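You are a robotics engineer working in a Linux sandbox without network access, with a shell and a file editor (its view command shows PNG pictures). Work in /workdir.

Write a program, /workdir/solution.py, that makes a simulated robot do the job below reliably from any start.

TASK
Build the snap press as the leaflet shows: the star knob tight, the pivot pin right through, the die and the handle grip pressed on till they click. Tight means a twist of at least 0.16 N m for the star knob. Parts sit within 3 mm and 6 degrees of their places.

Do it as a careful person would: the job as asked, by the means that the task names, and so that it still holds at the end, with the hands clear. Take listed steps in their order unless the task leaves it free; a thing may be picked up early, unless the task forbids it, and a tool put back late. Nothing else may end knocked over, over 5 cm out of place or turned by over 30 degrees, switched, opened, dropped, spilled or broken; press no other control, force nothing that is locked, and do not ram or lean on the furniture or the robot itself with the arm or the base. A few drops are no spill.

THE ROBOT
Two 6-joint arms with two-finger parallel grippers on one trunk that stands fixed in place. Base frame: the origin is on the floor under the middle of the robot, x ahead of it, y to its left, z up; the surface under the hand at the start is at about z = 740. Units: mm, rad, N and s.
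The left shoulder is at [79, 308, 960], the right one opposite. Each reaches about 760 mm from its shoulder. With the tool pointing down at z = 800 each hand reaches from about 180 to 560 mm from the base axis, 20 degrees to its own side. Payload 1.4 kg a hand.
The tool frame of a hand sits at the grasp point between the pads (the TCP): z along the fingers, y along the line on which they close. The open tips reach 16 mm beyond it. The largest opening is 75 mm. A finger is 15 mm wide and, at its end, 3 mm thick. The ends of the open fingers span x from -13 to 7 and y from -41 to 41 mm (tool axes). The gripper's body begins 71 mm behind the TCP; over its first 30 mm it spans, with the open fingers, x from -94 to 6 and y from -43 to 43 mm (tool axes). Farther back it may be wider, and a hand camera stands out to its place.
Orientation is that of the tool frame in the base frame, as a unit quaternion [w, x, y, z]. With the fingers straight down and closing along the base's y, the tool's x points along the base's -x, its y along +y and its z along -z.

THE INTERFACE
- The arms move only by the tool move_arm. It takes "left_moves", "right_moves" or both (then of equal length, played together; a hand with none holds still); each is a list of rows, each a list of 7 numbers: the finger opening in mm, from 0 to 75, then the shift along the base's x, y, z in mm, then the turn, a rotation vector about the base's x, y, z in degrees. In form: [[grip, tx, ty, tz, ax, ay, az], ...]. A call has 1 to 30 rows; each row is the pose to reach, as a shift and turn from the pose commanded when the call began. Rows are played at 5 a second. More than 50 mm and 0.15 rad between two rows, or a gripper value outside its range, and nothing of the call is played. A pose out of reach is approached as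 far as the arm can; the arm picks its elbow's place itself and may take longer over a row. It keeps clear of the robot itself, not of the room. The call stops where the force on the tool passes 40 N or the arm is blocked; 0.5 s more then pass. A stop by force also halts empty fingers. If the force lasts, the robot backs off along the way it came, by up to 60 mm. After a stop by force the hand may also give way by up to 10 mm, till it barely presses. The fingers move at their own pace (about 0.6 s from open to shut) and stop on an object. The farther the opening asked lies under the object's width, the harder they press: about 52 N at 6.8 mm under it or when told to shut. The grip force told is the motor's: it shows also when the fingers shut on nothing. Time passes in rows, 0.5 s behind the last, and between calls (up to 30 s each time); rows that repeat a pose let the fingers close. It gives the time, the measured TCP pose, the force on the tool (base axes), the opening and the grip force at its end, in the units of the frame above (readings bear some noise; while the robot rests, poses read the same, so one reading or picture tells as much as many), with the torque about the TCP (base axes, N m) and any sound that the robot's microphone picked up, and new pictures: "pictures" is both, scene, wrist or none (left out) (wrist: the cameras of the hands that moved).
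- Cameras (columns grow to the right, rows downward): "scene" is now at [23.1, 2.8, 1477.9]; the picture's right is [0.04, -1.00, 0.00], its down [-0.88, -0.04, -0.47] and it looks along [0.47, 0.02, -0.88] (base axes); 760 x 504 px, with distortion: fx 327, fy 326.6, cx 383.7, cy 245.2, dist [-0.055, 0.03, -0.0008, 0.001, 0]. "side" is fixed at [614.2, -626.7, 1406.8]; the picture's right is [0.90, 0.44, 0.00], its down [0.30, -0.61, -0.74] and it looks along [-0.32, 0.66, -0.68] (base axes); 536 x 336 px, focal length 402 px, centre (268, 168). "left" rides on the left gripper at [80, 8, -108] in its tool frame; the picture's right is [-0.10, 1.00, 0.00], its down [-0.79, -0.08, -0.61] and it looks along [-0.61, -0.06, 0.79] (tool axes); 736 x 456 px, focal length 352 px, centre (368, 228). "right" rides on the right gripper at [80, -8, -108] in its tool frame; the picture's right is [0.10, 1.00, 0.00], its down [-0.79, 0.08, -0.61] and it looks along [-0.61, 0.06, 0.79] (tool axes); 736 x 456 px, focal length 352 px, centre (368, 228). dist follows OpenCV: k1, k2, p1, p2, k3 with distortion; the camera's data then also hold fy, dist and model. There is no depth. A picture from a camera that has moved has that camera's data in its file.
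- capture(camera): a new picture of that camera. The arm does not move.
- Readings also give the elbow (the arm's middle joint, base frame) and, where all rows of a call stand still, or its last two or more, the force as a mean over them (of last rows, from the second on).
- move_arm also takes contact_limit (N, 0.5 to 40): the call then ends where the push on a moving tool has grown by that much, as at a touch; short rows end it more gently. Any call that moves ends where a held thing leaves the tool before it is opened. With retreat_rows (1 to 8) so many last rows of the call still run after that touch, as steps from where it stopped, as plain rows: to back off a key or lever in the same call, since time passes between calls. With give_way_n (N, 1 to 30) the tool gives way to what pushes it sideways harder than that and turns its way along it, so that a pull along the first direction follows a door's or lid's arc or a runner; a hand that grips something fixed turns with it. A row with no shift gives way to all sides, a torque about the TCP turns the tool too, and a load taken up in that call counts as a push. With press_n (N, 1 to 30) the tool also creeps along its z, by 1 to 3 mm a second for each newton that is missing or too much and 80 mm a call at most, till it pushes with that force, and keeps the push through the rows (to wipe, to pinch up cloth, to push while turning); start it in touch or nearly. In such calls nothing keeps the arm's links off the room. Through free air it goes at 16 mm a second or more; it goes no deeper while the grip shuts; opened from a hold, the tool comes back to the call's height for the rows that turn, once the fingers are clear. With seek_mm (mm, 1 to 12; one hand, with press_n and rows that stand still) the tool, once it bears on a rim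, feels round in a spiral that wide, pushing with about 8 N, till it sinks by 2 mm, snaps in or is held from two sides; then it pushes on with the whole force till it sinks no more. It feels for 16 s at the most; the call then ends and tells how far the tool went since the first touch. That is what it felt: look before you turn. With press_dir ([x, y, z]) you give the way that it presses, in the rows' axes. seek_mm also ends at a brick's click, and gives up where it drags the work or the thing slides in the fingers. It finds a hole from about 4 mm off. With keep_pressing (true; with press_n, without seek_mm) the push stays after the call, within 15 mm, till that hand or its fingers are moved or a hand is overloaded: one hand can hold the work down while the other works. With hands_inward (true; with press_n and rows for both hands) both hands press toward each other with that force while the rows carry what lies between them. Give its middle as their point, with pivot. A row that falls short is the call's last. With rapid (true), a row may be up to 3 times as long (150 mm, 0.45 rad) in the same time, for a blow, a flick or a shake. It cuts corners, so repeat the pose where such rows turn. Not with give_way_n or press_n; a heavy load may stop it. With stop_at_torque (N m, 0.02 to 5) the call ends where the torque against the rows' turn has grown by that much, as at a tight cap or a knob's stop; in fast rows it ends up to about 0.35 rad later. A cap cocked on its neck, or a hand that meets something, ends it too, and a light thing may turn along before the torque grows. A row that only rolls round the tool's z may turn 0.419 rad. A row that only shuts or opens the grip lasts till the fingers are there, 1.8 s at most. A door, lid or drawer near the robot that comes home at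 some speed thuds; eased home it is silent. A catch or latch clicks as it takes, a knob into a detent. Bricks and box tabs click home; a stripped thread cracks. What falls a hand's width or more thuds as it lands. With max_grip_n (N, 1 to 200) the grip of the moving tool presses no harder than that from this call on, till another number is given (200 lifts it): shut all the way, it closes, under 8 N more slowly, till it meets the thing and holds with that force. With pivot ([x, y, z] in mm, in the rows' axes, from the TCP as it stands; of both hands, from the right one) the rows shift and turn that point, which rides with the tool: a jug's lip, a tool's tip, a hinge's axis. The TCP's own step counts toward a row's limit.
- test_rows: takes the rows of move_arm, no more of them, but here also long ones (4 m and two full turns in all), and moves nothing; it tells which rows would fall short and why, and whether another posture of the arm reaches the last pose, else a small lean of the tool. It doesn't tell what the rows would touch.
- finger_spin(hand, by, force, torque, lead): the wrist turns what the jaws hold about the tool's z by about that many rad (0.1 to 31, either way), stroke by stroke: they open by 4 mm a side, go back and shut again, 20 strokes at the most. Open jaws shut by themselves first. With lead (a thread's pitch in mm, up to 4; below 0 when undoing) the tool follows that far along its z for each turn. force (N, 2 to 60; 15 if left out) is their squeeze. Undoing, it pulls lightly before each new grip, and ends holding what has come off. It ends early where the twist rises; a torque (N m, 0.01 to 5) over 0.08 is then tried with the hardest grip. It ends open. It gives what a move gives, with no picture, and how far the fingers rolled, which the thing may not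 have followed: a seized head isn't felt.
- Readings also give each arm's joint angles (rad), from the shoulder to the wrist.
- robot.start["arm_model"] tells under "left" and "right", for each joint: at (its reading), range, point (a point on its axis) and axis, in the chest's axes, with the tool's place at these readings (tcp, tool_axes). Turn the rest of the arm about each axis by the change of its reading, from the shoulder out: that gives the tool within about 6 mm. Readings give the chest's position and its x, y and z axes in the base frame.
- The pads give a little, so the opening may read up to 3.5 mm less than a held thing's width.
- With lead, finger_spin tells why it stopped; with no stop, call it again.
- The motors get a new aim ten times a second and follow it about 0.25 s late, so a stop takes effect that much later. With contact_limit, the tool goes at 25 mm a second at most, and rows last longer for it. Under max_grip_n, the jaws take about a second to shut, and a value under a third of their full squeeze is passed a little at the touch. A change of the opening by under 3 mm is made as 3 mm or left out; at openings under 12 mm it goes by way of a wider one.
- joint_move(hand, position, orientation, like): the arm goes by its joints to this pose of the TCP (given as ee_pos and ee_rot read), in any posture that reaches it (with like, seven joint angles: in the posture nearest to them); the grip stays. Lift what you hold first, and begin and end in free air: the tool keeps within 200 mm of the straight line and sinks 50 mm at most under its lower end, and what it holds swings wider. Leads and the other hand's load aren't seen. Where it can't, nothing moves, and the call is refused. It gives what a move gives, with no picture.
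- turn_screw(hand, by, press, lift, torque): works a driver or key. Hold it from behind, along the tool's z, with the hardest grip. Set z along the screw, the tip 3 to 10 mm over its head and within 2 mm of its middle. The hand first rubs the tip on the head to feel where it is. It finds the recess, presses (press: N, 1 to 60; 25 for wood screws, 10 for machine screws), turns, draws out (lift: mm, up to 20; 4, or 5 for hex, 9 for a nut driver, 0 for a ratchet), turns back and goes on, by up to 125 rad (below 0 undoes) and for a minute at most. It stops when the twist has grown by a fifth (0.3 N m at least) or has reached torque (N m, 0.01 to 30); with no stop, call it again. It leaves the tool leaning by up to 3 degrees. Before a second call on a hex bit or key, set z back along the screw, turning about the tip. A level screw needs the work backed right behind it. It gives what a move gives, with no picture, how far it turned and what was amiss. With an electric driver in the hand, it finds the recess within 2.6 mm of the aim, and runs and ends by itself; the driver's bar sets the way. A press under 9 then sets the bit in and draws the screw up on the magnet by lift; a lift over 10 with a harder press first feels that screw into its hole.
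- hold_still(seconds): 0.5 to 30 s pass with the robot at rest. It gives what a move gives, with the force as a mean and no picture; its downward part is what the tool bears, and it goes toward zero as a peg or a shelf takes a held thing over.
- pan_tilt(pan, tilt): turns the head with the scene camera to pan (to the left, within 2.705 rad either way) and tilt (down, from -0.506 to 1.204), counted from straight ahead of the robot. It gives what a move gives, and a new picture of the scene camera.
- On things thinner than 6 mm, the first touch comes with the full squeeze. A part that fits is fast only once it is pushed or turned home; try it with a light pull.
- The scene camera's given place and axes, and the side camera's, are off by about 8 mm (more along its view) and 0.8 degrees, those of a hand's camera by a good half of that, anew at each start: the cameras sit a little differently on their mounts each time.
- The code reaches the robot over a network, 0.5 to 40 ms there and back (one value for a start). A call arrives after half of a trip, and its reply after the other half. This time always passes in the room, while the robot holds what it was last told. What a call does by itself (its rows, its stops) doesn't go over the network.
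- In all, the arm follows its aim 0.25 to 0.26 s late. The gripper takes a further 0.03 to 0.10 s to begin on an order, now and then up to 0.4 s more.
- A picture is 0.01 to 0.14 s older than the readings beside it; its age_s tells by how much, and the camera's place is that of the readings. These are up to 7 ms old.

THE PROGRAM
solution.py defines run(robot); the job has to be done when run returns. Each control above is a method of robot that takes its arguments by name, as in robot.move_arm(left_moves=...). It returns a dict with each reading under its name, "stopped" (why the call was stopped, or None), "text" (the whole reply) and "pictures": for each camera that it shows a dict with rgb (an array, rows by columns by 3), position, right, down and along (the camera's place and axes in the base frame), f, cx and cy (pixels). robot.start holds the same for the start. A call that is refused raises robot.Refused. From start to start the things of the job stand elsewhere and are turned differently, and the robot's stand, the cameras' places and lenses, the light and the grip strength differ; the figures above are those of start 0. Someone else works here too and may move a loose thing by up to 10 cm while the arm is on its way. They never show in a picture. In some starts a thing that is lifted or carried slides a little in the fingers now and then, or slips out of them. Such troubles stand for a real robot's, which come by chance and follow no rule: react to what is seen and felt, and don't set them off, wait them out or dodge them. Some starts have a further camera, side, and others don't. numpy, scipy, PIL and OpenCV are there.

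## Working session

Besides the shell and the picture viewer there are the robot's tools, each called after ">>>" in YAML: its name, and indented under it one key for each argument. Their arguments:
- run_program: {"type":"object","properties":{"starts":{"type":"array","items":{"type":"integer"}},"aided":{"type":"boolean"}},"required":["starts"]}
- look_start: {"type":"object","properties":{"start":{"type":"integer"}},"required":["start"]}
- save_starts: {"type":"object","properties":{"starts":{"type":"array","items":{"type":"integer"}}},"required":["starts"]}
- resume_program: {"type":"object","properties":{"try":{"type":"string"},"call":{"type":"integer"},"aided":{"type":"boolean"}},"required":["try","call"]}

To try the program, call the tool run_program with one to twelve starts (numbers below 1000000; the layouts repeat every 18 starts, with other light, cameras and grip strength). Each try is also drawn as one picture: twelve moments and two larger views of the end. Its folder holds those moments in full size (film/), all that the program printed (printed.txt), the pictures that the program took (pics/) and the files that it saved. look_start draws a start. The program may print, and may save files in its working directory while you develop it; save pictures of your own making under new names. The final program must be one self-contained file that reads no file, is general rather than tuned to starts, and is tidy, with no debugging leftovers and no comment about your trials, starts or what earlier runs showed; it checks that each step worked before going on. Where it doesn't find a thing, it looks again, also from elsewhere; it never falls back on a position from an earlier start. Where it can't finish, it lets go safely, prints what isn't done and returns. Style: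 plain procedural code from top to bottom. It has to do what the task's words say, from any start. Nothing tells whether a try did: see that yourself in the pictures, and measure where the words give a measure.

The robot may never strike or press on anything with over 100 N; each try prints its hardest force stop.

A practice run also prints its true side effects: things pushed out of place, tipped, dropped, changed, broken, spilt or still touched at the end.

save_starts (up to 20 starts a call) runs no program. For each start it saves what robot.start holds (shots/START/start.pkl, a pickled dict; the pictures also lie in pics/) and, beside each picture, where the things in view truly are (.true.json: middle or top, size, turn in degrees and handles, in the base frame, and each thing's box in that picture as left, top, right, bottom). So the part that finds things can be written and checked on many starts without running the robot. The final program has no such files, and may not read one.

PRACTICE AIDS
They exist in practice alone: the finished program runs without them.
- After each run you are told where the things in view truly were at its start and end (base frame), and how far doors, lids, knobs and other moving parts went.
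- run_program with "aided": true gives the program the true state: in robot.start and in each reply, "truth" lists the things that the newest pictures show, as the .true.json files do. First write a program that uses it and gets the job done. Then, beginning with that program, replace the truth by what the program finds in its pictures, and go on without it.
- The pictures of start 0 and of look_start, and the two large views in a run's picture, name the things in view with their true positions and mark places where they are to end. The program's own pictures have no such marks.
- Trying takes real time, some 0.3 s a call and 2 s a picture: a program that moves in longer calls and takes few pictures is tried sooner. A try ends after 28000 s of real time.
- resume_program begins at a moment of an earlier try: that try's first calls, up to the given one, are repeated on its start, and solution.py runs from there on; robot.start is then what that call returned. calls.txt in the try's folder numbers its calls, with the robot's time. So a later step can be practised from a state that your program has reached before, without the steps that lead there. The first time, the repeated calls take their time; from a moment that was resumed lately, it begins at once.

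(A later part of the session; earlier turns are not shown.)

```bash
cd /workdir; cat src/l_insert.py src/m_knob.py src/x_job.py src/y_debug.py
```

```text
# ------------------------------------------------------------------ putting parts into their seats

LATERAL = [0, 1, 3, 4, 5]
SPRINGINESS = .4      # the push in N for each mm that the tool is ordered beyond what it touches
SPIRAL = np.array([[r * math.cos(a), r * math.sin(a)] for r, a in zip(np.sqrt(np.arange(20)), np.sqrt(np.arange(20)) * 4)])
FINGERTIPS = np.array(grid([-5.5, 5], [-2.3, 2.3], [14.5])).T


def viewpoints(arm, point, near, far, n=5000):
    """Joint angles and camera poses, at random, from which a hand's camera shows a point."""
    turned = facing(bearing(arm, point) + rng.uniform(-90, 90, n), rng.uniform(-10, 90, n), rng.uniform(-40, 40, n))
    T = viewing_poses(arm, point, turned @ rz(rng.uniform(-90, 90, n)), rng.uniform(near, far, n), rng.uniform(-.7, .7, n))
    q, room = joints_for(arm, T)
    q, T = q[room > .12], T[room > .12]
    free = clearance(arm, q, surroundings(), 12) > 16
    return q[free], T[free] @ arm['mount']


def watch(arm, name, T, eye=None, others=()):
    """Brings a hand's camera to where it shows a part at pose T and what takes it, from another side than an eye.

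    It keeps out of the way of the other arm at the joint angles listed in others.
    """
    other, point = partner_of(arm), T[:3, 3] if others else middle_of(name, T)
    q, cameras = viewpoints(arm, point, 140, 340)
    for beside in others:
        free = clearance(arm, q, [], 12, beside=beside) > 12
        q, cameras = q[free], cameras[free]

    def across(eyes):
        sight = apply(inv(T), eyes) - apply(inv(T), point)
        return (np.eye(3) - unit(sight)[..., None] * unit(sight)[..., None, :]) / norm(sight)[..., None, None] ** 2
    blur = np.linalg.inv(across(cameras[:, :3, 3]) + (1e-5 * np.eye(3) if eye is None else across(eye)) + 1e-8 * np.eye(3))
    sharp = 1 / (blur[:, 0, 0] + blur[:, 1, 1] + .5 * blur[:, 2, 2])
    world, view = [(MODELS[thing], P) for thing, P in state['things'].items() if thing != name], take_view(arm)
    world.append((fingers(round(other['width'])), T @ inv(other['held']['T']) if other['held'] else other['T']))

    def shown(k, thing, P):
        own = fingers(12), cameras[k] @ inv(arm['mount'])
        picture = shot(view, cameras[k], RIGID, [item for item in world if item[1] is not P] + [own])
        return len(outline(view, MODELS[thing], picture['look'] @ P, picture['others'])['X'])

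    def worth(k):
        receiver = 'head' if SEATS[name]['on'] != 'press' else 'press'
        anchor = shown(k, receiver.replace('press', 'base'), state['things'][receiver])
        return shown(k, name, T) * norm(cameras[k, :3, 3] - point) * sharp[k] ** .5 * ramp(anchor, -20, 120)
    set_opening(arm, 12)
    for k in sorted(np.argsort(-sharp)[:60], key=worth)[:-7:-1]:
        try:
            move_to(arm, q[k])
            note('watch', cameras[k, :3, 3] - point, 'own', eye is not None and eye - point, len(q))  #DBG
            return
        except Setback:
            continue
    raise Setback('the %s camera finds no place to watch from' % arm['hand'])


def anchored(picture, model, T):
    """A picture whose camera's pose has been corrected on a thing that stands at pose T."""
    carry = adjoint(inv(picture['look'] @ T))
    found = fit(model, T, carry @ picture['slack'] @ carry.T + spread(1, .3), [dict(picture, slack=RIGID)], WIDE[1:])
    note('   anchor', picture['view']['hand'], found['score'], found['count'], six(gap(T, found['T'])))  #DBG
    if found['score'] < .3 or found['count'] < 40:
        return picture
    look = picture['look'] @ found['T'] @ inv(T)
    carry = adjoint(look @ T)
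    return dict(picture, look=look, slack=carry @ (found['doubt'] * 2 + spread(.15, .05)) @ carry.T)


def measure(name, views, arm=None):
    """Fits a part near its seat in pictures that are first tied to the press, and to its head once that is on.

    If an arm holds the part, the first view is that arm's.
    """
    things = state['things']
    pictures = [anchored(world_shot(view, 'press', slack=camera_doubt(view) * 2), MODELS['base'], things['press']) for view in views]

    def showing(thing):
        return [dict(world_shot(p['view'], thing, camera=inv(p['look'])), slack=p['slack']) for p in pictures]
    if SEATS[name]['on'] != 'press':
        things['head'] = fit(MODELS['head'], things['head'], spread(.5, (.5, .5, 1.5)), showing('head'), prior=seat_of('head'))['T']
        pictures = [anchored(picture, MODELS['head'], things['head']) for picture in showing('head')]
    if SEATS[name]['on'] == 'lever':
        things['lever'] = fit(MODELS['lever'], things['lever'], spread(.5, (3, 1, 2)), showing('lever'), WIDE[1:], seat_of('lever'))['T']
    T = things[name]
    if arm:
        prior = inv(arm['mount'] @ pictures[0]['look']) @ arm['held']['grasp']
        doubt, starts = hold_doubt(arm['held']) + upright_doubt(name, T, .4, .2), [(T, NEAR), (prior, NEAR)]
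    else:
        prior, doubt = T, upright_doubt(name, T, *((1, 1) if name == 'spring' else (2.5, 2.5)))
        starts = [(T, NEAR), (T, WIDE[1:]), (seat_for(name, T), NEAR)]
    found = max([fit(MODELS[name], start, doubt, showing(name), rounds, prior) for start, rounds in starts], key=merit)
    note('measure', name, keep('measure', views, T, found['T']), found['score'], [len(e['support']) for e in found['each']], np.array([e['support'].mean() for e in found['each'] if len(e['support'])]), 'by', six(gap(T, found['T'])), 'seat', six(gap(seat_of(name), found['T'] @ inv(seat_for(name, found['T'])) @ seat_of(name))))  #DBG
    return found


def locate_held(arm):
    """Finds with both cameras where the held part is. Tells whether that is where it was thought to be."""
    views = [check_hold(arm), take_view(partner_of(arm))]
    before = state['things'][arm['held']['name']]
    found = measure(arm['held']['name'], views, arm)
    if found['score'] < .25:
        return False
    arm['held']['T'] = inv(arm['T']) @ found['T']
    place_arm(arm)
    change = gap(before, found['T'])
    return norm(change[:3]) < 1.5 and norm(change[3:]) < 2 * DEG


def line_up(arm, name, height):
    """Holds a part in line with its seat, at some height over it."""
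    for _ in range(4):
        approach(arm, seat_for(name, state['things'][name]) @ shift(0, 0, height) @ inv(arm['held']['T']), 1.2)
        if locate_held(arm):
            return


def feed(arm, seat, grasp, touch, inside, goal, most, steer=(), counter=lambda force: None):
    """Feeds a part down its seat's axis, with the tool at pose grasp in the part's frame.

    Above the height touch it learns how far the tool trails its order; any more lag than that is a push.
    Above the height inside the part is kept in line, and felt round in a spiral if it stalls; below, only the axes
    to steer are. The feed ends at the height goal, at a click or at the most force. Gives the height then.
    """
    def miss():
        return gap(seat, arm['T'] @ inv(grasp))
    order, clicked, spiral = gap(seat, commanded(arm) @ inv(grasp)), state['clicked'], list(np.diff(SPIRAL, axis=0))
    start = miss()[2]
    trails = start - order[2] + 4
    for _ in range(90):
        height = miss()[2]
        if touch < height < start - 2.5:
            trails = min(height - order[2], (trails + height - order[2]) / 2 + 1)
        push = (height - order[2] - trails - 2) * SPRINGINESS
        note('   feed', six(miss()), 'trails', trails, 'f', push, 'F', arm['force'] @ seat[:3, :3], 'w', arm['width'], len(spiral))  #DBG
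        if state['clicked'] > clicked or height < goal or (push > most if height < inside else not spiral):
            break
        if height > inside and push > min(most, 2):
            order[:2] += spiral.pop(0)
        else:
            axes = list(steer if height < inside else LATERAL) if push < 0 else []
            order[axes] -= .6 * miss()[axes]
            order[2] -= 2.5 if height > inside or most < 3 and height < 6 else 5
        aim = order.copy()
        aim[2] = max(order[2], height - trails - 4)
        force = (aim[2] - order[2]) * SPRINGINESS
        if bear(arm, [seat @ step(aim) @ grasp], -force * seat[:3, 2], apply(seat, UP * height), other_aim=counter(force))['stopped']:
            break
    for _ in range(2):
        order[2] = max(order[2], miss()[2] - trails + 1.5)
        bear(arm, [seat @ step(order) @ grasp], np.zeros(3), seat[:3, 3], other_aim=counter(0))
    note('   eased', six(miss()), arm['force'] @ seat[:3, :3])  #DBG
    return miss()[2]


def is_in(name, slack=0.):
    """Whether a part sits as deep and as straight as it has to when the fingers let go of it."""
    miss = miss_of(name)
    aside = norm(miss[:2]) < 3 + slack and (name != 'lever' or abs(miss[1]) < 1 + slack * .6)
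    return aside and miss[2] < SEATS[name]['within'] + slack and norm(miss[3:]) < (5 + 3 * slack) * DEG


def insert(arm):
    """Carries the held part to its seat and feeds it in; draws it out again if it does not get there."""
    name, held = arm['held']['name'], arm['held']
    entry, short, push = (SEATS[name][key] for key in ('entry', 'short', 'push'))
    inside, goal = entry - (2.7 if name == 'spring' else 4.5), short if name in ('ram', 'lever', 'pin') else -5
    seat = best_turn(arm, way_in(name))[0] @ shift(0, 0, -short)
    tools = [seat @ shift(0, 0, height) @ inv(held['T']) for height in (short, entry + 5, entry + 30)]
    move_to(arm, joints_for(arm, tools[2])[0])
    check_hold(arm)
    watch(partner_of(arm), name, tools[1] @ held['T'], apply(tools[1], arm['mount'][:3, 3]),
          list(joints_for(arm, np.array([T @ shift(0, 0, -back) for T in tools for back in (0, 45)]))[0]))
    try:
        line_up(arm, name, entry + 22)
        for _ in range(4):
            if miss_of(name)[2] > inside or name == 'lever':
                line_up(arm, name, entry + 8 if miss_of(name)[2] > inside else 8)
            feed(arm, seat_for(name, state['things'][name]), inv(held['T']), 2 if miss_of(name)[2] < inside else entry + 1,
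                 inside, goal, push, (1, 3) * (name == 'lever'))
            locate_held(arm)
            if is_in(name):
                return
        raise Setback('the %s does not go in' % name)
    except Setback:
        if arm['held']:
            glide(arm, tools[2])
        raise


def fingertip_grasp(face, *without, arms=None):
    """An arm, and its tool's pose in the frame of a face, for pushing along the face's -z with closed fingertips."""
    n, options = 3000, []
    tips = rz(rng.uniform(0, 360, n)) @ ry(rng.uniform(0, 50, n)) @ rz(rng.uniform(0, 360, n)) @ DOWN @ shift(0, 0, -14)
    corners = placed(tips, FINGERTIPS)
    tips[:, :3, 3] -= corners[np.arange(n), corners[..., 2].argmin(1)] * [.7, .7, 1]
    for arm in arms or state['arms'].values():
        q, room = joints_for(arm, np.array([face @ shift(0, 0, z) @ tips for z in (0, 35)]))
        k = np.nonzero(room.min(0) > .1)[0][:600]
        if len(k):
            gaps = clearance(arm, q[:, k].reshape(-1, 6), surroundings(*without), 0, alone=not arms).reshape(2, -1).min(0)
            score = (gaps > 3) * ramp(gaps, -5, 10) * ramp(room.min(0)[k], -.1, .4) * tips[k, 2, 2] ** 2
            options.append((score.max(), arm, tips[k[score.argmax()]]))
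    score, arm, tip = max(options, key=lambda option: option[0], default=(0, None, None))
    if not score:
        raise Setback('no hand reaches there to push')
    note('fingertip', arm['hand'], score, angle_between(-UP, tip[:3, 2]))  #DBG
    return arm, tip


def bring_fingertips(arm, face, tip, gap_):
    """Takes the closed fingertips to just before a face."""
    set_opening(arm, 0, max_grip_n=200)
    move_to(arm, joints_for(arm, face @ shift(0, 0, 25) @ tip)[0])
    learn_from(take_view(arm))
    approach(arm, face @ shift(0, 0, gap_) @ tip, 1.2)


def push_home(name, most):
    """Pushes a part along its axis with closed fingertips on its end, with up to a force."""
    face, out = seat_of(name) @ shift(0, 0, MODELS[name]['V'][:, 2].max()), max(miss_of(name)[2], 0)
    arm, tip = fingertip_grasp(face, name)
    park(partner_of(arm))
    bring_fingertips(arm, face @ shift(0, 0, out), tip, 9)
    height = feed(arm, face, tip, out + 2, out + 2, -25 if most > 5 else -4, most)
    state['things'][name] = seat_for(name, state['things'][name]) @ shift(0, 0, np.clip(height, 0, out))
    glide(arm, face @ shift(0, 0, out + 25) @ tip)


def press_grip(arm):
    """Pushes the held grip on till it clicks, while the other hand holds the press against it."""
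    back = state['things']['head'] @ shift(0, 48, 73) @ rx(90)
    other, tip = fingertip_grasp(back, 'head', 'lever', arms=[partner_of(arm)])
    bring_fingertips(other, back, tip, 3)
    resting = commanded(other)

    def counter(force):
        return pushing(other, back @ shift(0, 0, -3 * (force > 0)) @ inv(back) @ resting, -force * back[:3, 2], back[:3, 3])
    feed(arm, seat_for('grip', state['things']['grip']), inv(arm['held']['T']), 50, 50, -30, 29, counter=counter)
    glide(other, back @ shift(0, 0, 25) @ tip)


# ------------------------------------------------------------------ screwing the knob down

PITCH, THREAD = 1.25, 7.5
TWIST = .38


def plan_strokes():
    """The arm, the grasp and the azimuths with which the knob on its stud is turned best."""
    seat, world, options = seat_of('knob'), surroundings('knob'), []
    for arm in state['arms'].values():
        azimuths = bearing(arm, seat[:3, 3]) + np.arange(150, -151, -5)
        for lean in range(10, 56, 5):
            G = shift(0, 0, 16) @ facing(0, lean) @ shift(3, 0, -3)
            q, room = joints_for(arm, np.array([seat @ shift(0, 0, z) @ rz(azimuths) @ G for z in (0, THREAD)]))
            room = np.minimum(room.min(0), clearance(arm, q[0], world, 48, alone=True) / 15)
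            for count in range(9, 26, 2):
                least = np.lib.stride_tricks.sliding_window_view(room, count).min(1)
                score = min(least.max(), .2) * count ** .5 * (1 - lean / 150)
                options.append((score, arm, G, azimuths[least.argmax():][:count]))
    return max(options, key=lambda option: option[0])[1:]


def tighten():
    """Runs the knob down with a light grip, which slips at the stop, and then tightens it with a firm one."""
    seat, (arm, G, azimuths) = seat_of('knob'), plan_strokes()
    note('strokes', arm['hand'], azimuths[[0, -1]], angle_between(-UP, G[:3, 2]))  #DBG
    height, free, firm, twist = min(miss_of('knob')[2], THREAD), [], False, 0

    def at(azimuth):
        return seat @ shift(0, 0, max(height, 0)) @ rz(azimuth) @ G
    park(partner_of(arm))
    set_opening(arm, 46)
    move_to(arm, joints_for(arm, at(azimuths[0]) @ shift(0, 0, -45))[0])
    learn_from(take_view(arm))
    glide(arm, at(azimuths[0]))
    while twist < TWIST and height > -THREAD:
        set_opening(arm, 0, max_grip_n=200 if firm else 10)
        if arm['width'] < 25:
            break
        azimuth = azimuths[0] if firm else azimuths[-1]
        if not firm:
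            bear(arm, [at(a) for a in azimuths], -2 * UP * (len(free) < 4), seat[:3, 3])
        while azimuth > azimuths[-1] and twist < TWIST:
            azimuth -= 1.5 if twist > .1 else 2.5
            follow(arm, [at(azimuth)] * 2)
            twist = arm['moment'][2] - np.median(free or .08)
            note('  firm', azimuth, twist, six(gap(at(azimuth) @ inv(G), arm['T'] @ inv(G))))  #DBG
        note('  stroke', height, arm['moment'][2], arm['width'], six(gap(at(azimuth) @ inv(G), arm['T'] @ inv(G))))  #DBG
        free += [arm['moment'][2]] * (len(free) < 8 and height > 3)
        height -= PITCH * (azimuths[0] - azimuth) / 360
        firm = arm['moment'][2] > np.median(free or .08) + .1 or height < -1.5
        glide(arm, arm['T'])
        set_opening(arm, 46)
        if twist < TWIST:
            follow(arm, [at(a) for a in azimuths[::-1]])
    set_opening(arm, 46, max_grip_n=200)
    glide(arm, arm['T'] @ shift(0, 0, -45))
    state['things']['knob'] = seat @ shift(0, 0, max(height, 0))
    if twist < TWIST:
        raise Setback('the knob does not get tight')


# ------------------------------------------------------------------ the job

def take_stock():
    """Finds the press, calibrates the arms on it, and finds the parts."""
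    things, fixtures = state['things'], state['fixtures']
    fixtures['unseen'] = block(200, 2000, -2000, 2000, 0, 140), np.eye(4)
    for arm in state['arms'].values():
        park(arm)
    scene = find_press()
    fixtures['unseen'] = block(-300, 2000, -2000, 2000, 0, 125), np.eye(4)
    for side, (beyond, height) in zip((1, 1, -1, -1), [(520, 30), (700, 320)] * 2):
        fixtures[side * beyond] = block(-300, 2000, *sorted((side * beyond, side * 2000)), 0, height), np.eye(4)
    things['leaflet'] = find_leaflet([scene])
    views = [scene] + survey()
    del fixtures['unseen']
    doubtful = []
    for name in PARTS:
        found = search(name, views)
        note('found', name, found and found['worth'], found and middle_of(name, found['T']))  #DBG
        if found:
            things[name] = found['T']
        if not found or found['worth'] < .45:
            doubtful.append(name)
    note(keep('survey', views))  #DBG
    for name in doubtful:
        if name in things:
            lose(name)
        find_again(name)


def holder():
    return next((arm for arm in state['arms'].values() if arm['held']), None)


def fetch(name):
    """Gets a part into a hand in such a way that it can go into its seat; it may be put down on the way."""
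    for _ in range(6):
        arm, place = holder(), None
        if not arm:
            if name not in state['things']:
                find_again(name)
            arm, G, width, T, place = plan_carry(name)
            pick(arm, name, G, width, T)
        if place is None and best_turn(arm, way_in(name))[1]:
            return arm
        put_down(arm, place)
    raise Setback('the %s could not be taken the right way round' % name)


def inspect(name, afresh=False):
    """Measures a part that is not held with both cameras; they are first brought to it if afresh."""
    left, right = state['arms'].values()
    if afresh:
        watch(left, name, state['things'][name])
        watch(right, name, state['things'][name], apply(left['T'], left['mount'][:3, 3]))
    found = measure(name, [take_view(left), take_view(right)])
    if found['score'] > .25 and found['count'] > 25:
        state['things'][name] = found['T']
    elif not afresh:
        inspect(name, True)
    else:
        lose(name)
        raise Setback('the %s is not in its seat' % name)


def finish(name):
    """Presses or screws home a part that has been put into its seat, and checks it."""
    if name == 'knob':
        tighten()
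    if name == 'pin' or name == 'die' and not state['clicked']:
        push_home(name, 29 if name == 'die' else 4)
    if name in ('knob', 'pin') or name in ('die', 'grip') and not state['clicked']:
        inspect(name, True)
    if miss_of(name)[2] > 2.8 and not (name in ('die', 'grip') and state['clicked']):
        raise Setback('the %s is not home' % name)


def fit_part(name):
    """Puts a part into its place, from wherever it is."""
    if holder() or name not in state['things'] or not is_in(name, 1):
        state['clicked'] = False
        arm = fetch(name)
        insert(arm)
        if name == 'grip' and not state['clicked']:
            press_grip(arm)
        let_go(arm)
        inspect(name)
        if not is_in(name, 1):
            raise Setback('the %s has not stayed in its seat' % name)
    finish(name)
    note('DONE', name, keep('done'), six(miss_of(name)), state['clicked'])  #DBG


import pickle, time, os  #DBG
np.set_printoptions(precision=2, suppress=True, linewidth=200)  #DBG
_log = []  #DBG
def note(*a):  #DBG
    a = [round(float(x), 2) if isinstance(x, (float, np.floating)) else x for x in a]  #DBG
    _log.append(' '.join(map(str, ['[%d %.0f]' % (state.get('calls', 0), time.process_time())] + a)))  #DBG
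    with open('notes.txt', 'a') as f: f.write(_log[-1] + '\n')  #DBG
def trace(arm, rows, reply):  #DBG
    state['calls'] = state.get('calls', 0) + 1  #DBG
    h = arm['hand']  #DBG
    with open('trace.pkl', 'ab') as f: pickle.dump((state['calls'], h, arm['aim'], arm['read'], reply[h + '_contact_force'], reply[h + '_moment'], arm['width'], reply[h + '_grasp_force'], reply['t']), f)  #DBG
    known = ('t:', 'chest', 'head pan', 'stops so far') + tuple(a + b for a in SIDE for b in ('_ee_', '_contact', '_mean', '_moment', '_grip', '_grasp', '_joint', '_elbow', ' joints allow'))  #DBG
    more = [l for l in reply['text'].split('\n') if l and not l.startswith(known)]  #DBG
    if more: note('TEXT', more, {k: v for k, v in reply.items() if 'sound' in k})  #DBG
    if reply['stopped'] or 'out of reach' in reply['text']:  #DBG
        note('STOP', arm['hand'], reply['stopped'], [l for l in reply['text'].split('\n') if 'reach' in l], arm['force'], arm['read'])  #DBG
def slim(view):  #DBG
    v = {k: x for k, x in view.items() if isinstance(k, str) and k not in PAINTS + ['edges', 'image', 'rgb', 'contrast']}  #DBG
    v['png'] = cv2.imencode('.png', view['rgb'])[1]  #DBG
    return v  #DBG
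def plain_state():  #DBG
    s = {k: x for k, x in state.items() if k not in ('robot', 'views')}  #DBG
    s['arms'] = {h: {**a, 'sightings': [{k: v[k] for k in ('hand', 'read', 'way', 'load', 'sighting')} for v in a['sightings']]} for h, a in s['arms'].items()}  #DBG
    return s  #DBG
_count = [0]  #DBG
def keep(tag, *things):  #DBG
    _count[0] += 1  #DBG
    things = [[slim(v) for v in t] if isinstance(t, list) and t and isinstance(t[0], dict) and 'rgb' in t[0] else t for t in things]  #DBG
    pickle.dump((plain_state(), *things), open('k%03d_%s.pkl' % (_count[0], tag), 'wb'))  #DBG
    return 'k%03d@%d' % (_count[0], state.get('all', 0))  #DBG
def six(d): return np.r_[d[:3], np.degrees(d[3:])].round(1)  #DBG
class Counting:  #DBG
    def __init__(self, robot): self.robot, self.start = robot, robot.start  #DBG
    def __getattr__(self, name):  #DBG
        if name == 'Refused': return self.robot.Refused  #DBG
        state['all'] = state.get('all', 0) + 1  #DBG
        return getattr(self.robot, name)  #DBG
def restore(robot, run, k):  #DBG
    import glob  #DBG
    state.update(pickle.load(open(glob.glob('/workdir/runs/%s*/k%03d_*.pkl' % (run, k))[0], 'rb'))[0]); state.setdefault('clicked', False); state['robot'] = Counting(robot); _count[0] = k  #DBG
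    fix_state()  #DBG
    note('restored', state['all'], [a['read'] - read_joints(robot.start, h) for h, a in state['arms'].items() if h + '_ee_pos' in robot.start])  #DBG
def fix_state():  #DBG
    state.setdefault('last_seen', {})  #DBG
    for a in state['arms'].values():  #DBG
        for v in [a] + a['sightings']:  #DBG
            if np.ndim(v['load']) == 0: v['load'] = np.array([0, 0, 0, v['load']])  #DBG
```

```bash
cd /workdir; cat src/h_find.py src/i_parts.py
```

```text
# ------------------------------------------------------------------ finding things

CELLS = np.array(grid(np.arange(-270, 300, 30), np.arange(-480, 481, 30), [0., 70.])).T


def edge_maps(view):
    """For eight directions: how clear an edge across that direction lies at or beside each pixel."""
    if 'edges' not in view:
        image = cv2.GaussianBlur(view['image'], (0, 0), .7)
        slopes = [cv2.Sobel(image, -1, *d, scale=.22) for d in ((1, 0), (0, 1))]
        x, y = [s * math.sqrt(3) + s.mean(2, keepdims=True) * (1 - math.sqrt(3)) for s in slopes]
        level = (12 + .12 * cv2.dilate(image.mean(2), np.ones((5, 5), np.uint8))) ** 2
        straight, slanted = np.mean(x * x - y * y, 2) / level, np.mean(2 * x * y, 2) / level
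        strength, maps = np.hypot(straight, slanted), []
        for a in np.arange(8) * np.pi / 4:
            lined_up = ramp((straight * math.cos(a) + slanted * math.sin(a)) / (strength + 1e-6), .3, .85)
            maps.append(cv2.dilate(lined_up * strength / (strength + .25), np.ones((3, 3), np.uint8)))
        view['edges'] = (np.array(maps) * 255).astype(np.uint8)
    return view['edges']


def paint_map(view, paint):
    if paint not in view:
        image = cv2.GaussianBlur(view['image'], (0, 0), .8)
        score = paint_score(image, paint)
        if paint in ('black', 'hole'):
            score = score * ramp(image.mean(2) / np.median(image.mean(2)), 1, .55)
        view[paint] = (score * 255).astype(np.uint8)
    return view[paint]


def match(model, T, shots, offsets):
    """How well a model's outline suits the pictures at pose T shifted by each of the offsets."""
    total, count = np.zeros(len(offsets)), 0
    for picture in shots:
        view, here = picture['view'], picture['look'] @ T
        points = outline(view, model, here, picture['others'], 4)
        middle, size = apply(here, model['middle']), np.array(view['rgb'].shape[1::-1])
        moved = np.round(project(view, middle + offsets @ picture['look'][:3, :3].T) - project(view, middle)).astype(int)

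        def sample(image, uv, layer=0):
            uv = np.round(uv).astype(int)
            index = (layer * size[1] + uv[:, 1]) * size[0] + uv[:, 0]
            return image.take(index + (moved[:, 1:] * size[0] + moved[:, :1]), mode='clip') * np.float32(1 / 255)
        for paint in np.unique(points['paint']):
            keep = (points['paint'] == paint) & ~points['faint']
            uv, normal, name = points['uv'][keep], points['normal'][keep], PAINTS[paint]
            layer = np.round(np.arctan2(normal[:, 1], normal[:, 0]) * 8 / np.pi).astype(int) % 8
            gate = sample(paint_map(view, name), uv - 2.5 * normal)
            if name in ('green', 'red', 'brass', 'black', 'board', 'paper'):
                gate = gate * (1 - .8 * sample(paint_map(view, name), uv + 3 * normal))
            total += np.sum(sample(edge_maps(view), uv, layer) * gate, 1)
            count += len(uv)
    return total / (count + 6)


def square(reach, spacing):
    return np.array(grid(*[np.arange(-reach, reach + .1, spacing)] * 2, [0])).T


def peaks(score, apart, most):
    """Rows and columns of a map's highest local maxima, the highest first."""
    rows, columns = np.nonzero((score >= cv2.dilate(score, np.ones((apart, apart), np.uint8))) & (score > .02))
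    return [(rows[k], columns[k]) for k in np.argsort(-score[rows, columns])[:most]]


def scene_view(pan, tilt):
    """An undistorted picture of the scene camera."""
    reply = state['robot'].pan_tilt(pan=pan, tilt=tilt)
    picture = reply['pictures']['scene']
    f, cx, cy = picture['f'], picture['cx'], picture['cy']
    lens = np.array([[f, 0, cx - .5], [0, picture.get('fy', f), cy - .5], [0, 0, 1]])
    ideal = np.array([[f, 0, cx - .5], [0, f, cy - .5], [0, 0, 1]])
    rgb = cv2.undistort(picture['rgb'], lens, np.array(picture.get('dist', np.zeros(5)), float), None, ideal)
    axes = Rotation.from_matrix(np.array([picture['right'], picture['down'], picture['along']]).T).as_matrix()
    return new_view(rgb, f, (cx, cy), camera=state['site'] @ pose(axes, picture['position']), arms=arms_as_balls(*SIDE))


def locate_press(view):
    """The press's pose in a scene view, or None."""
    picture, model, guesses = shot(view, view['camera'], RIGID), MODELS['press'], []
    green = cv2.GaussianBlur(paint_map(view, 'green').astype(np.float32) / 255, (0, 0), 9)
    offsets = square(72, 4)
    for row, column in peaks(green, 31, 5):
        ray = view['camera'][:3, :3] @ np.r_[((column, row) - view['centre']) / view['f'], 1]
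        spot = (view['camera'][:3, 3] - ray * (view['camera'][2, 3] - 15) / ray[2]) * [1, 1, 0]
        for yaw in range(0, 360, 6):
            score = match(model, pose(None, spot) @ rz(yaw), [picture], offsets)
            guesses.append((score.max(), pose(None, spot + offsets[score.argmax()]) @ rz(yaw)))
    guesses.sort(key=lambda guess: -guess[0])
    tries = [fit(model, T, spread((20, 20, 15), (1, 1, 5)), [picture], WIDE) for _, T in guesses[:12]]
    found = max(tries, key=merit, default=None)
    note('press', np.array([g[0] for g in guesses[:5]]), np.array([t['score'] for t in tries]), found['count'])  #DBG
    return found['T'] if found and found['score'] > .4 else None


def find_press():
    """Looks for the press with the scene camera and ties the work frame to it."""
    for pan, tilt in ((.05, 1.02), (.4, .95), (-.35, .95), (0, .75), (0, 1.2)):
        view = scene_view(pan, tilt)
        T = locate_press(view)
        if T is not None:
            level = pose(None, T[:3, 3]) @ spin(2, math.atan2(T[1, 0], T[0, 0]))
            state['site'] = inv(level) @ state['site']
            for arm in state['arms'].values():
                place_arm(arm)
            view.update(camera=inv(T) @ view['camera'], arms=arms_as_balls(*SIDE))
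            state['things']['press'] = np.eye(4)
            return view
    raise Setback('the press was not found')


def facing(azimuth, lean, bank=0):
    """Tool orientations: fingers down, leaning forward and to the side, turned to an azimuth."""
    return rz(azimuth) @ ry(-np.asarray(lean)) @ rx(bank) @ DOWN


def bearing(arm, point):
    towards = np.asarray(point) - foot(arm)[:3, 3]
    return np.degrees(np.arctan2(towards[..., 1], towards[..., 0]))


def viewing_poses(arm, points, orientations, distances, aside=0.):
    """Tool poses that show each point at its distance in the clear upper part of the picture."""
    T = orientations.copy()
    sight = unit(np.c_[np.broadcast_to(aside, len(T)), np.full(len(T), -.3), np.ones(len(T))])
    seen = apply(arm['mount'], sight * np.reshape(distances, (-1, 1)))
    T[:, :3, 3] = points - (T[:, :3, :3] @ seen[..., None])[..., 0]
    return T


def clear_of_fingers(arm, X):
    """Whether points in the camera's frame show in the picture and not behind the open fingers."""
    uv = X[..., :2] / np.maximum(X[..., 2:], 1e-3)
    between = (np.abs(uv[..., 0]) < .17) & (uv[..., 1] < .3)
    return (X[..., 2] > 60) & (np.abs(uv[..., 0]) < .98) & (uv[..., 1] > -.6) & ((uv[..., 1] < -.12) | between)


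def plan_survey(arm, need, count):
    """Chooses views that together show the cells of the table, and the press for calibrating."""
    n = 1500
    points = CELLS[rng.choice(len(CELLS), n, p=need / need.sum())]
    points[:n // 4] = rng.normal(0, 40, (n // 4, 3))
    turned = facing(bearing(arm, points) + rng.uniform(-70, 70, n), rng.uniform(-20, 40, n), rng.uniform(-20, 20, n))
    T = viewing_poses(arm, points, turned, rng.uniform(280, 460, n))
    q, room = joints_for(arm, T)
    q, T = q[room > .12], T[room > .12]
    free = clearance(arm, q, surroundings()) > 35
    q, looks = q[free], inv(T[free] @ arm['mount'])

    def worth(points):
        X = placed(looks, points)
        return clear_of_fingers(arm, X) * ramp(norm(X), 620, 330)
    shows, press = worth(CELLS), worth(MODELS['press']['skin']).mean(1)
    chosen, novel = [int(np.argmax(press + .1 * shows.mean(1)))], np.ones(len(q))
    while len(chosen) < count:
        need *= 1 - .6 * shows[chosen[-1]]
        novel *= ramp(norm(q - q[chosen[-1]]), 0, 1.1)
        gain = shows @ need
        chosen.append(int(np.argmax((gain / gain.max() + .5 * press) * novel ** .5)))
    route = chosen[:1]
    while len(route) < count:
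        route.append(min(set(chosen) - set(route), key=lambda k: travel(q[k], q[route[-1]])))
    return T[free][route]


def sweep(arm, need, count):
    """Takes a hand's camera over the table, and gives its views."""
    views = []
    set_opening(arm, 75)
    for T in plan_survey(arm, need * ramp(CELLS[:, 1] * SIDE[arm['hand']], -200, 0), count):
        try:
            move_to(arm, joints_for(arm, T)[0], margin=30)
            views.append(learn_from(take_view(arm)))
        except Setback as setback:
            print(setback)
    park(arm)
    return views


def survey():
    """Takes both hand cameras over the table. Calibrates the arms and gives the views."""
    need, views = 1 / (1 + off_board(CELLS) / 100), []
    for hand, arm in state['arms'].items():
        mine = sweep(arm, need, 13)
        find_mount(arm, mine)
        calibrate(arm)
        for _ in range(2):
            arm['sightings'] = [view for view in mine if sight_press(view)]
            calibrate(arm)
        note('misfit', np.array([v['misfit'] for v in arm['sightings']]))  #DBG
        if len(arm['sightings']) < 4:
            raise Setback('the %s arm could not be calibrated' % hand)
        views += mine
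    return views


def set_up(robot):
    state.update(robot=robot, arms={}, things={}, fixtures={}, last_seen={}, clicked=False, site=shift(0, 0, TABLE_Z - 740))
    state['fixtures']['table'] = block(-2000, 2000, -2000, 2000, -60, TABLE_Z), np.eye(4)
    for hand, side in SIDE.items():
        state['arms'][hand] = dict(hand=hand, foot=shift(60, 300 * side, 960), model=USUAL.copy(), doubt=np.diag(DOUBT ** 2),
                                   mount=nominal_mount(hand), sightings=[], way=np.zeros(6), held=None, load=NO_LOAD, opening=75.)
    take_readings(robot.start)
    for arm in state['arms'].values():
        arm['aim'] = arm['read']


# ------------------------------------------------------------------ finding the parts

def cover(view, items, grow=0):
    """The pixels that models cover; their poses are given in the camera's frame."""
    mask = np.zeros(view['rgb'].shape[:2], np.uint8)
    for model, T in items:
        for solid_ in model['solids']:
            X = apply(T, solid_['V'])
            front, back = X[X[:, 2] > 20], X[X[:, 2] <= 20]
            if len(front):
                t = (20 - back[:, None, 2:]) / (front[:, 2:] - back[:, None, 2:])
                X = np.vstack([front, (back[:, None] * (1 - t) + front * t).reshape(-1, 3)])
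                cv2.fillConvexPoly(mask, cv2.convexHull((project(view, X) * 4).astype(np.int32)), 1, shift=2)
    return cv2.dilate(mask, np.ones((2 * grow + 1,) * 2, np.uint8)) > 0


def other_arm_in(picture):
    """The pixels that the other arm covers."""
    view = picture['view']
    mask = np.zeros(view['rgb'].shape[:2], np.uint8)
    for centres, radii in view['arms']:
        X = apply(picture['look'], centres[0])
        for point, radius in zip(X[X[:, 2] > 50], radii[X[:, 2] > 50]):
            size = (radius + 4) * view['f'] * norm(point) / point[2] ** 2
            cv2.circle(mask, project(view, point).astype(int).tolist(), int(size), 1, -1)
    return mask > 0


def contrast_map(picture):
    """How each pixel differs from the board or table round it: at all, and in brightness."""
    view, look = picture['view'], picture['look']
    if 'contrast' not in view:
        image = cv2.GaussianBlur(view['image'], (0, 0), .8) + 8
        known = cover(view, picture['others'], 2)
        top, rim = [cover(view, [(block(*BOARD, z, 0), look)]) for z in (-.1, TABLE_Z)]
        grey, colour = np.full(known.shape, 9, np.float32), np.full(known.shape, 9, np.float32)
        for ground in (top, ~rim):
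            # Black and white squares in place of what is not ground leave the median as it is.
            checks = (np.indices(known[1::3, 1::3].shape).sum(0) % 2 * 255).astype(np.uint8)
            small = np.where((ground & ~known)[1::3, 1::3, None], np.minimum(image[1::3, 1::3], 255), checks[..., None])
            usual = cv2.resize(cv2.medianBlur(small.astype(np.uint8), 33), known.shape[::-1]).astype(np.float32)
            change = np.log(np.minimum(image, 255) / np.maximum(usual, 8))
            level = change.mean(2)
            tint = np.sqrt(np.mean((change - level[..., None]) ** 2, 2))
            near = cv2.dilate(ground.astype(np.uint8), np.ones((5, 5), np.uint8)).astype(bool) | (rim & ~top)
            better = near & (np.hypot(level, 5 * tint) < np.hypot(grey, 5 * colour))
            grey[better], colour[better] = level[better], tint[better]
        view['contrast'] = ramp(np.hypot(grey, 5 * colour), .15, .45), ramp(grey, .1, -.4)
    return view['contrast']


def cue_map(picture, paint):
    """How much each pixel looks like a part of this paint."""
    view = picture['view']
    if ('cue', paint) not in view:
        cue = paint_score(cv2.GaussianBlur(view['image'], (0, 0), .8), paint)
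        if paint not in ('green', 'red'):
            contrast, dark = contrast_map(picture)
            cue = cue * contrast * (.4 + .6 * dark if paint == 'black' else 1)
        view['cue', paint] = (cv2.morphologyEx(cue, cv2.MORPH_CLOSE, np.ones((5, 5), np.uint8)) * 255).astype(np.uint8)
    return view['cue', paint]


def cue_at(pictures, paint, points):
    """How much the pictures agree that there is something of this paint at each point."""
    total, weight = np.zeros(len(points)), np.full(len(points), .4)
    for picture in pictures:
        view = picture['view']
        if 'hidden' not in picture:
            picture['hidden'] = cover(view, picture['others'], 1) | other_arm_in(picture)
        X = apply(picture['look'], points)
        shown = np.nonzero(in_picture(view, X))[0]
        column, row = project(view, X[shown]).round().astype(int).T
        worth = ~picture['hidden'][row, column] * np.minimum(400 / X[shown, 2], 1) ** 2
        total[shown] += worth * cue_map(picture, paint)[row, column] / 255
        weight[shown] += worth
    return total / weight


def ground_under(points):
    on_board = np.all((points[..., :2] > BOARD[::2]) & (points[..., :2] < BOARD[1::2]), -1)
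    return np.where(on_board, 0., TABLE_Z)


def off_board(points):
    return norm(points[..., :2] - np.clip(points[..., :2], BOARD[::2], BOARD[1::2]))


def likely_spots(name, pictures, most):
    """Places on the table where the pictures show something with a part's paint."""
    x, y = np.arange(-280, 340, 4.), np.arange(-540, 541, 4.)
    cells, spots = np.array(grid(x, y, [0.])).T, []
    for height in (13, 84) if name == 'ram' else (13,):
        cells[:, 2] = ground_under(cells) + height
        cue = cue_at(pictures, PARTS[name]['paint'], cells) * (distance_to(surroundings(name), cells) > 4)
        cue = cv2.GaussianBlur(cue.reshape(len(x), len(y)) ** 2, (0, 0), 1.5)
        spots += [cells[row * len(y) + column] * [1, 1, 0] for row, column in peaks(cue, 11, most)]
    return spots


@functools.lru_cache(None)
def probes(name):
    """Points inside a part, and points just outside it."""
    V = MODELS[name]['V']
    points = np.random.default_rng(0).uniform(V.min(0) - 10, V.max(0) + 10, (6000, 3))
    away = distance_to([(MODELS[name], np.eye(4))], points)
    return points[away < -1][:60], points[(away > 5) & (away < 9)][:60]


def likely_poses(name, pictures, spot):
    """For each way in which a part can rest, the poses near a spot that best fill what shows there."""
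    model, (inside, outside) = MODELS[name], probes(name)
    radius = norm(model['V'] - model['middle']).max()
    reach, size = int(radius * .6 / 4) + 2, int(radius * 1.6 / 4) + 7
    across, heights = np.arange(-size, size + 1) * 4., np.arange(-16, 2 * radius + 12, 4.)
    voxels = np.array(grid(spot[0] + across, spot[1] + across, heights)).T
    volume = (cue_at(pictures, PARTS[name]['paint'], voxels) ** 2).astype(np.float32)
    strides = np.array([len(across) * len(heights), len(heights), 1])
    offsets = square(reach, 1).astype(int)
    leans = np.array([np.eye(4), rx(22), rx(-22), ry(22), ry(-22)])
    guesses = []
    for rest in PARTS[name]['rests']:
        yaws = [0] if PARTS[name]['round'] and abs(rest[2, 2]) > .99 else np.arange(0, 360, 10)
        T = (leans[:, None] @ rz(yaws) @ rest @ pose(None, -model['middle'])).reshape(-1, 4, 4)
        T[:, 2, 3] -= (model['V'] @ T[:, 2, :3].T + T[:, 2, 3]).min(0) - TABLE_Z / 2
        score = np.repeat([1, .93, .93, .93, .93], len(yaws))[:, None]
        filled = []
        for points in (inside, outside):
            cell = (placed(T, points) - [across[0], across[0], -16]) / 4
            filled.append(sum(volume[index[:, None] + offsets @ strides] for index in (cell.round().astype(int) @ strides).T))
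        score = score * (filled[0] - .6 * filled[1]) / len(inside)
        for rows in (len(yaws), len(T), len(T)):
            k, j = np.unravel_index(score[:rows].argmax(), score.shape)
            guesses.append((score[k, j], pose(None, spot + 4 * offsets[j]) @ T[k]))
            score[np.einsum('nij,ij->n', T[:, :3, :3], T[k, :3, :3]) > 2.9] = -1
    return guesses


def best_pictures(pictures, point, most):
    """The pictures that show a point best, from differing sides."""
    worth, sides = [], []
    for picture in pictures:
        X = apply(picture['look'], point + np.vstack([np.eye(3), -np.eye(3)]) * 12)
        X = X[in_picture(picture['view'], X)]
        eye = inv(picture['look'])[:3, 3]
        clear = np.ones(len(X), bool)
        for model, T in picture['others']:
            for solid_ in model['solids']:
                clear &= ray_entry(solid_, inv(T)[:3, 3], X @ T[:3, :3]) > .93
        worth.append(clear.sum() / norm(eye - point))
        sides.append(unit(eye - point))
    worth, chosen = np.array(worth), []
    while len(chosen) < most and worth.max(initial=0) > 0:
        k = worth.argmax()
        chosen.append(pictures[k])
        worth *= .5 + .5 * ramp(angle_between(sides, sides[k]), 0, 40)
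        worth[k] = 0
    return chosen


def upright_doubt(name, T, mm, degrees):
    """A covariance for a part's pose, from deviations of its middle along the work frame's axes."""
    carry = adjoint(inv(T) @ pose(None, middle_of(name, T)))
    return carry @ spread(mm, degrees) @ carry.T


def middle_of(name, T):
    return apply(T, MODELS[name]['middle'])


def heights_over_ground(name, T):
    """How far a part is above the board and above the table."""
    points = apply(T, np.vstack([MODELS[name]['V'], MODELS[name]['skin']]))
    ground = ground_under(points)
    return [(points[:, 2] - level)[ground == level].min(initial=np.inf) for level in (0, TABLE_Z)]


def rests_near(name, T):
    """Poses near T in which a part lies flat or leans on the board's edge, each with its doubt in degrees."""
    ups, middle = np.array([rest[2, :3] for rest in PARTS[name]['rests']]), middle_of(name, T)
    if PARTS[name]['round']:
        ups[:, :2] = unit(T[2, :2]) * norm(ups[:, :2])[:, None]
    up = ups[angle_between(T[2, :3], ups).argmin()]
    flat = about(middle, swing(T[:3, :3] @ up, UP)) @ T
    poses = [(flat, .4)]
    edge = np.abs(middle[[0, 0, 1, 1]] - BOARD).argmin()
    for angle in np.arange(1, 40):
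        leaning = about(middle, [ry(-angle), ry(angle), rx(angle), rx(-angle)][edge]) @ flat
        on_board, on_table = heights_over_ground(name, leaning)
        if on_table <= on_board:
            if on_board - on_table < 2:
                poses.append((leaning, 2.))
            break
    heights = [min(heights_over_ground(name, P)) for P, _ in poses]
    return [(shift(0, 0, -h) @ P, degrees) for (P, degrees), h in zip(poses, heights) if abs(h) < 6]


def fit_resting(name, T, pictures, rounds=NEAR):
    """Fits a part that lies about, making use of the ways in which it can rest."""
    def judged(found, likely):
        T = found['T']
        sunk = -distance_to(surroundings(name), apply(T, probes(name)[0])).min()
        likely *= ramp(min(heights_over_ground(name, T)), 25, 9) * ramp(sunk, 6, 2) * ramp(found['count'], 0, 80)
        likely *= .7 + .3 * ramp(off_board(middle_of(name, T)), 230, 130)
        return dict(found, worth=found['score'] * likely)
    free = fit(MODELS[name], T, upright_doubt(name, T, (8, 8, 4), (8, 8, 10)), pictures, rounds)
    fits = [judged(free, .6 if name == 'spring' else .85)]
    for T, degrees in rests_near(name, free['T']) + rests_near(name, T) * (name == 'spring'):
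        doubt = upright_doubt(name, T, (5, 5, .4 + degrees / 4), (degrees, degrees, 10))
        fits.append(judged(fit(MODELS[name], T, doubt, pictures, NEAR[1:]), 1))
    return max(fits, key=lambda found: found['worth'])


def search(name, views):
    """Finds a part in some views; gives the best fit, with its worth, or None."""
    model, pictures = MODELS[name], [world_shot(view, name) for view in views]
    if 'cradle' in PARTS[name]:
        T = PARTS[name]['cradle']
        found = fit(model, T, upright_doubt(name, T, (2, 2, .7), 1.5), best_pictures(pictures, middle_of(name, T), 8))
        note('  cradle', name, found['score'])  #DBG
        if found['score'] > .45:
            return dict(found, worth=found['score'] + .15)
    guesses, offsets = [], np.array(grid(*[np.arange(-14, 15, 2)] * 2, [-4.5, 0, 4.5])).T
    twin = about((0, 55, 0), rz(180)) if name == 'head' else about(model['middle'], rx(180))
    for spot in likely_spots(name, pictures, 8):
        poses = likely_poses(name, pictures, spot)
        best = max(poses, key=lambda guess: guess[0])
        chosen = best_pictures(pictures, middle_of(name, best[1]), 6)
        for filled, T in poses:
            for turned in [T, T @ twin] * bool(filled > .5 * best[0] > 0):
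                score = match(model, turned, chosen, offsets)
                guesses.append((score.max() * filled ** .5, pose(None, offsets[score.argmax()]) @ turned, chosen))
    guesses.sort(key=lambda guess: -guess[0])
    fits, tried = [], []
    for score, T, chosen in guesses:
        crowd = [P for P in tried if norm(middle_of(name, P) - middle_of(name, T)) < 30]
        known = any(angle_between(P[:3, 2], T[:3, 2]) < 5 and angle_between(P[:3, 0], T[:3, 0]) < 5 for P in crowd)
        if len(tried) < 12 and len(crowd) < 6 and not known and score > .55 * guesses[0][0]:
            tried.append(T)
            fits.append(fit_resting(name, T, chosen, WIDE[1:]))
    for f in fits: note('  try', name, middle_of(name, f['T']), f['score'], f['worth'], f['count'], angle_between(UP, f['T'][:3, 2]))  #DBG
    if not fits:
        return None
    T = max(fits, key=lambda found: found['worth'] * found['count'] ** .2)['T']
    return fit_resting(name, T, best_pictures(pictures, middle_of(name, T), 10))


def lose(name):
    state['last_seen'][name] = middle_of(name, state['things'].pop(name))


def find_again(name):
    """Looks for a part round the place where it was last seen, and then all over the table."""
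    state['fixtures']['unseen'] = block(-300, 2000, -2000, 2000, 0, 100), np.eye(4)
    for arm in state['arms'].values():
        park(arm)
    away, views, found = norm((CELLS - state['last_seen'].get(name, 0))[:, :2]), [], None
    for reach, count, enough in ((110, 5, .5), (220, 7, .42), (600, 10, .3)):
        need = 1 / (1 + (away / reach) ** 4)
        for hand, arm in state['arms'].items():
            if np.average(CELLS[:, 1], weights=need) * SIDE[hand] > -120:
                views += sweep(arm, need, count)
        found = search(name, views)
        note('again', name, keep('again', views), found and found['worth'], found and middle_of(name, found['T']))  #DBG
        if found and found['worth'] > enough:
            state['things'][name] = found['T']
            break
    del state['fixtures']['unseen']
    if name not in state['things']:
        raise Setback('the %s was not found' % name)


def find_leaflet(views):
    """Finds the leaflet that stands behind the board, so that the arms keep off it."""
    model, offsets = MODELS['leaflet'], square(60, 5)
    pictures, guesses = [world_shot(view, 'leaflet') for view in views], []
    for x, y, yaw in zip(*grid([170, 290], np.arange(-240, 241, 120), np.arange(-40, 41, 4))):
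        T = shift(x, y, TABLE_Z) @ rz(yaw) @ ry(30)
        score = match(model, T, pictures[:1], offsets)
        guesses.append((score.max(), pose(None, offsets[score.argmax()]) @ T))
    guesses.sort(key=lambda guess: -guess[0])
    tries = [fit(model, T, upright_doubt('leaflet', T, (15, 15, 1), (.2, .2, 4)), pictures, WIDE) for _, T in guesses[:5]]
    found = max(tries, key=merit)
    note('leaflet', np.array([g[0] for g in guesses[:5]]), np.array([t['score'] for t in tries]), found['T'][:3, 3], bearing_of(found['T']))  #DBG
    return found['T'] if found['score'] > .2 else None
def bearing_of(T): return np.degrees(np.arctan2(T[1, 0], T[0, 0]))  #DBG
```

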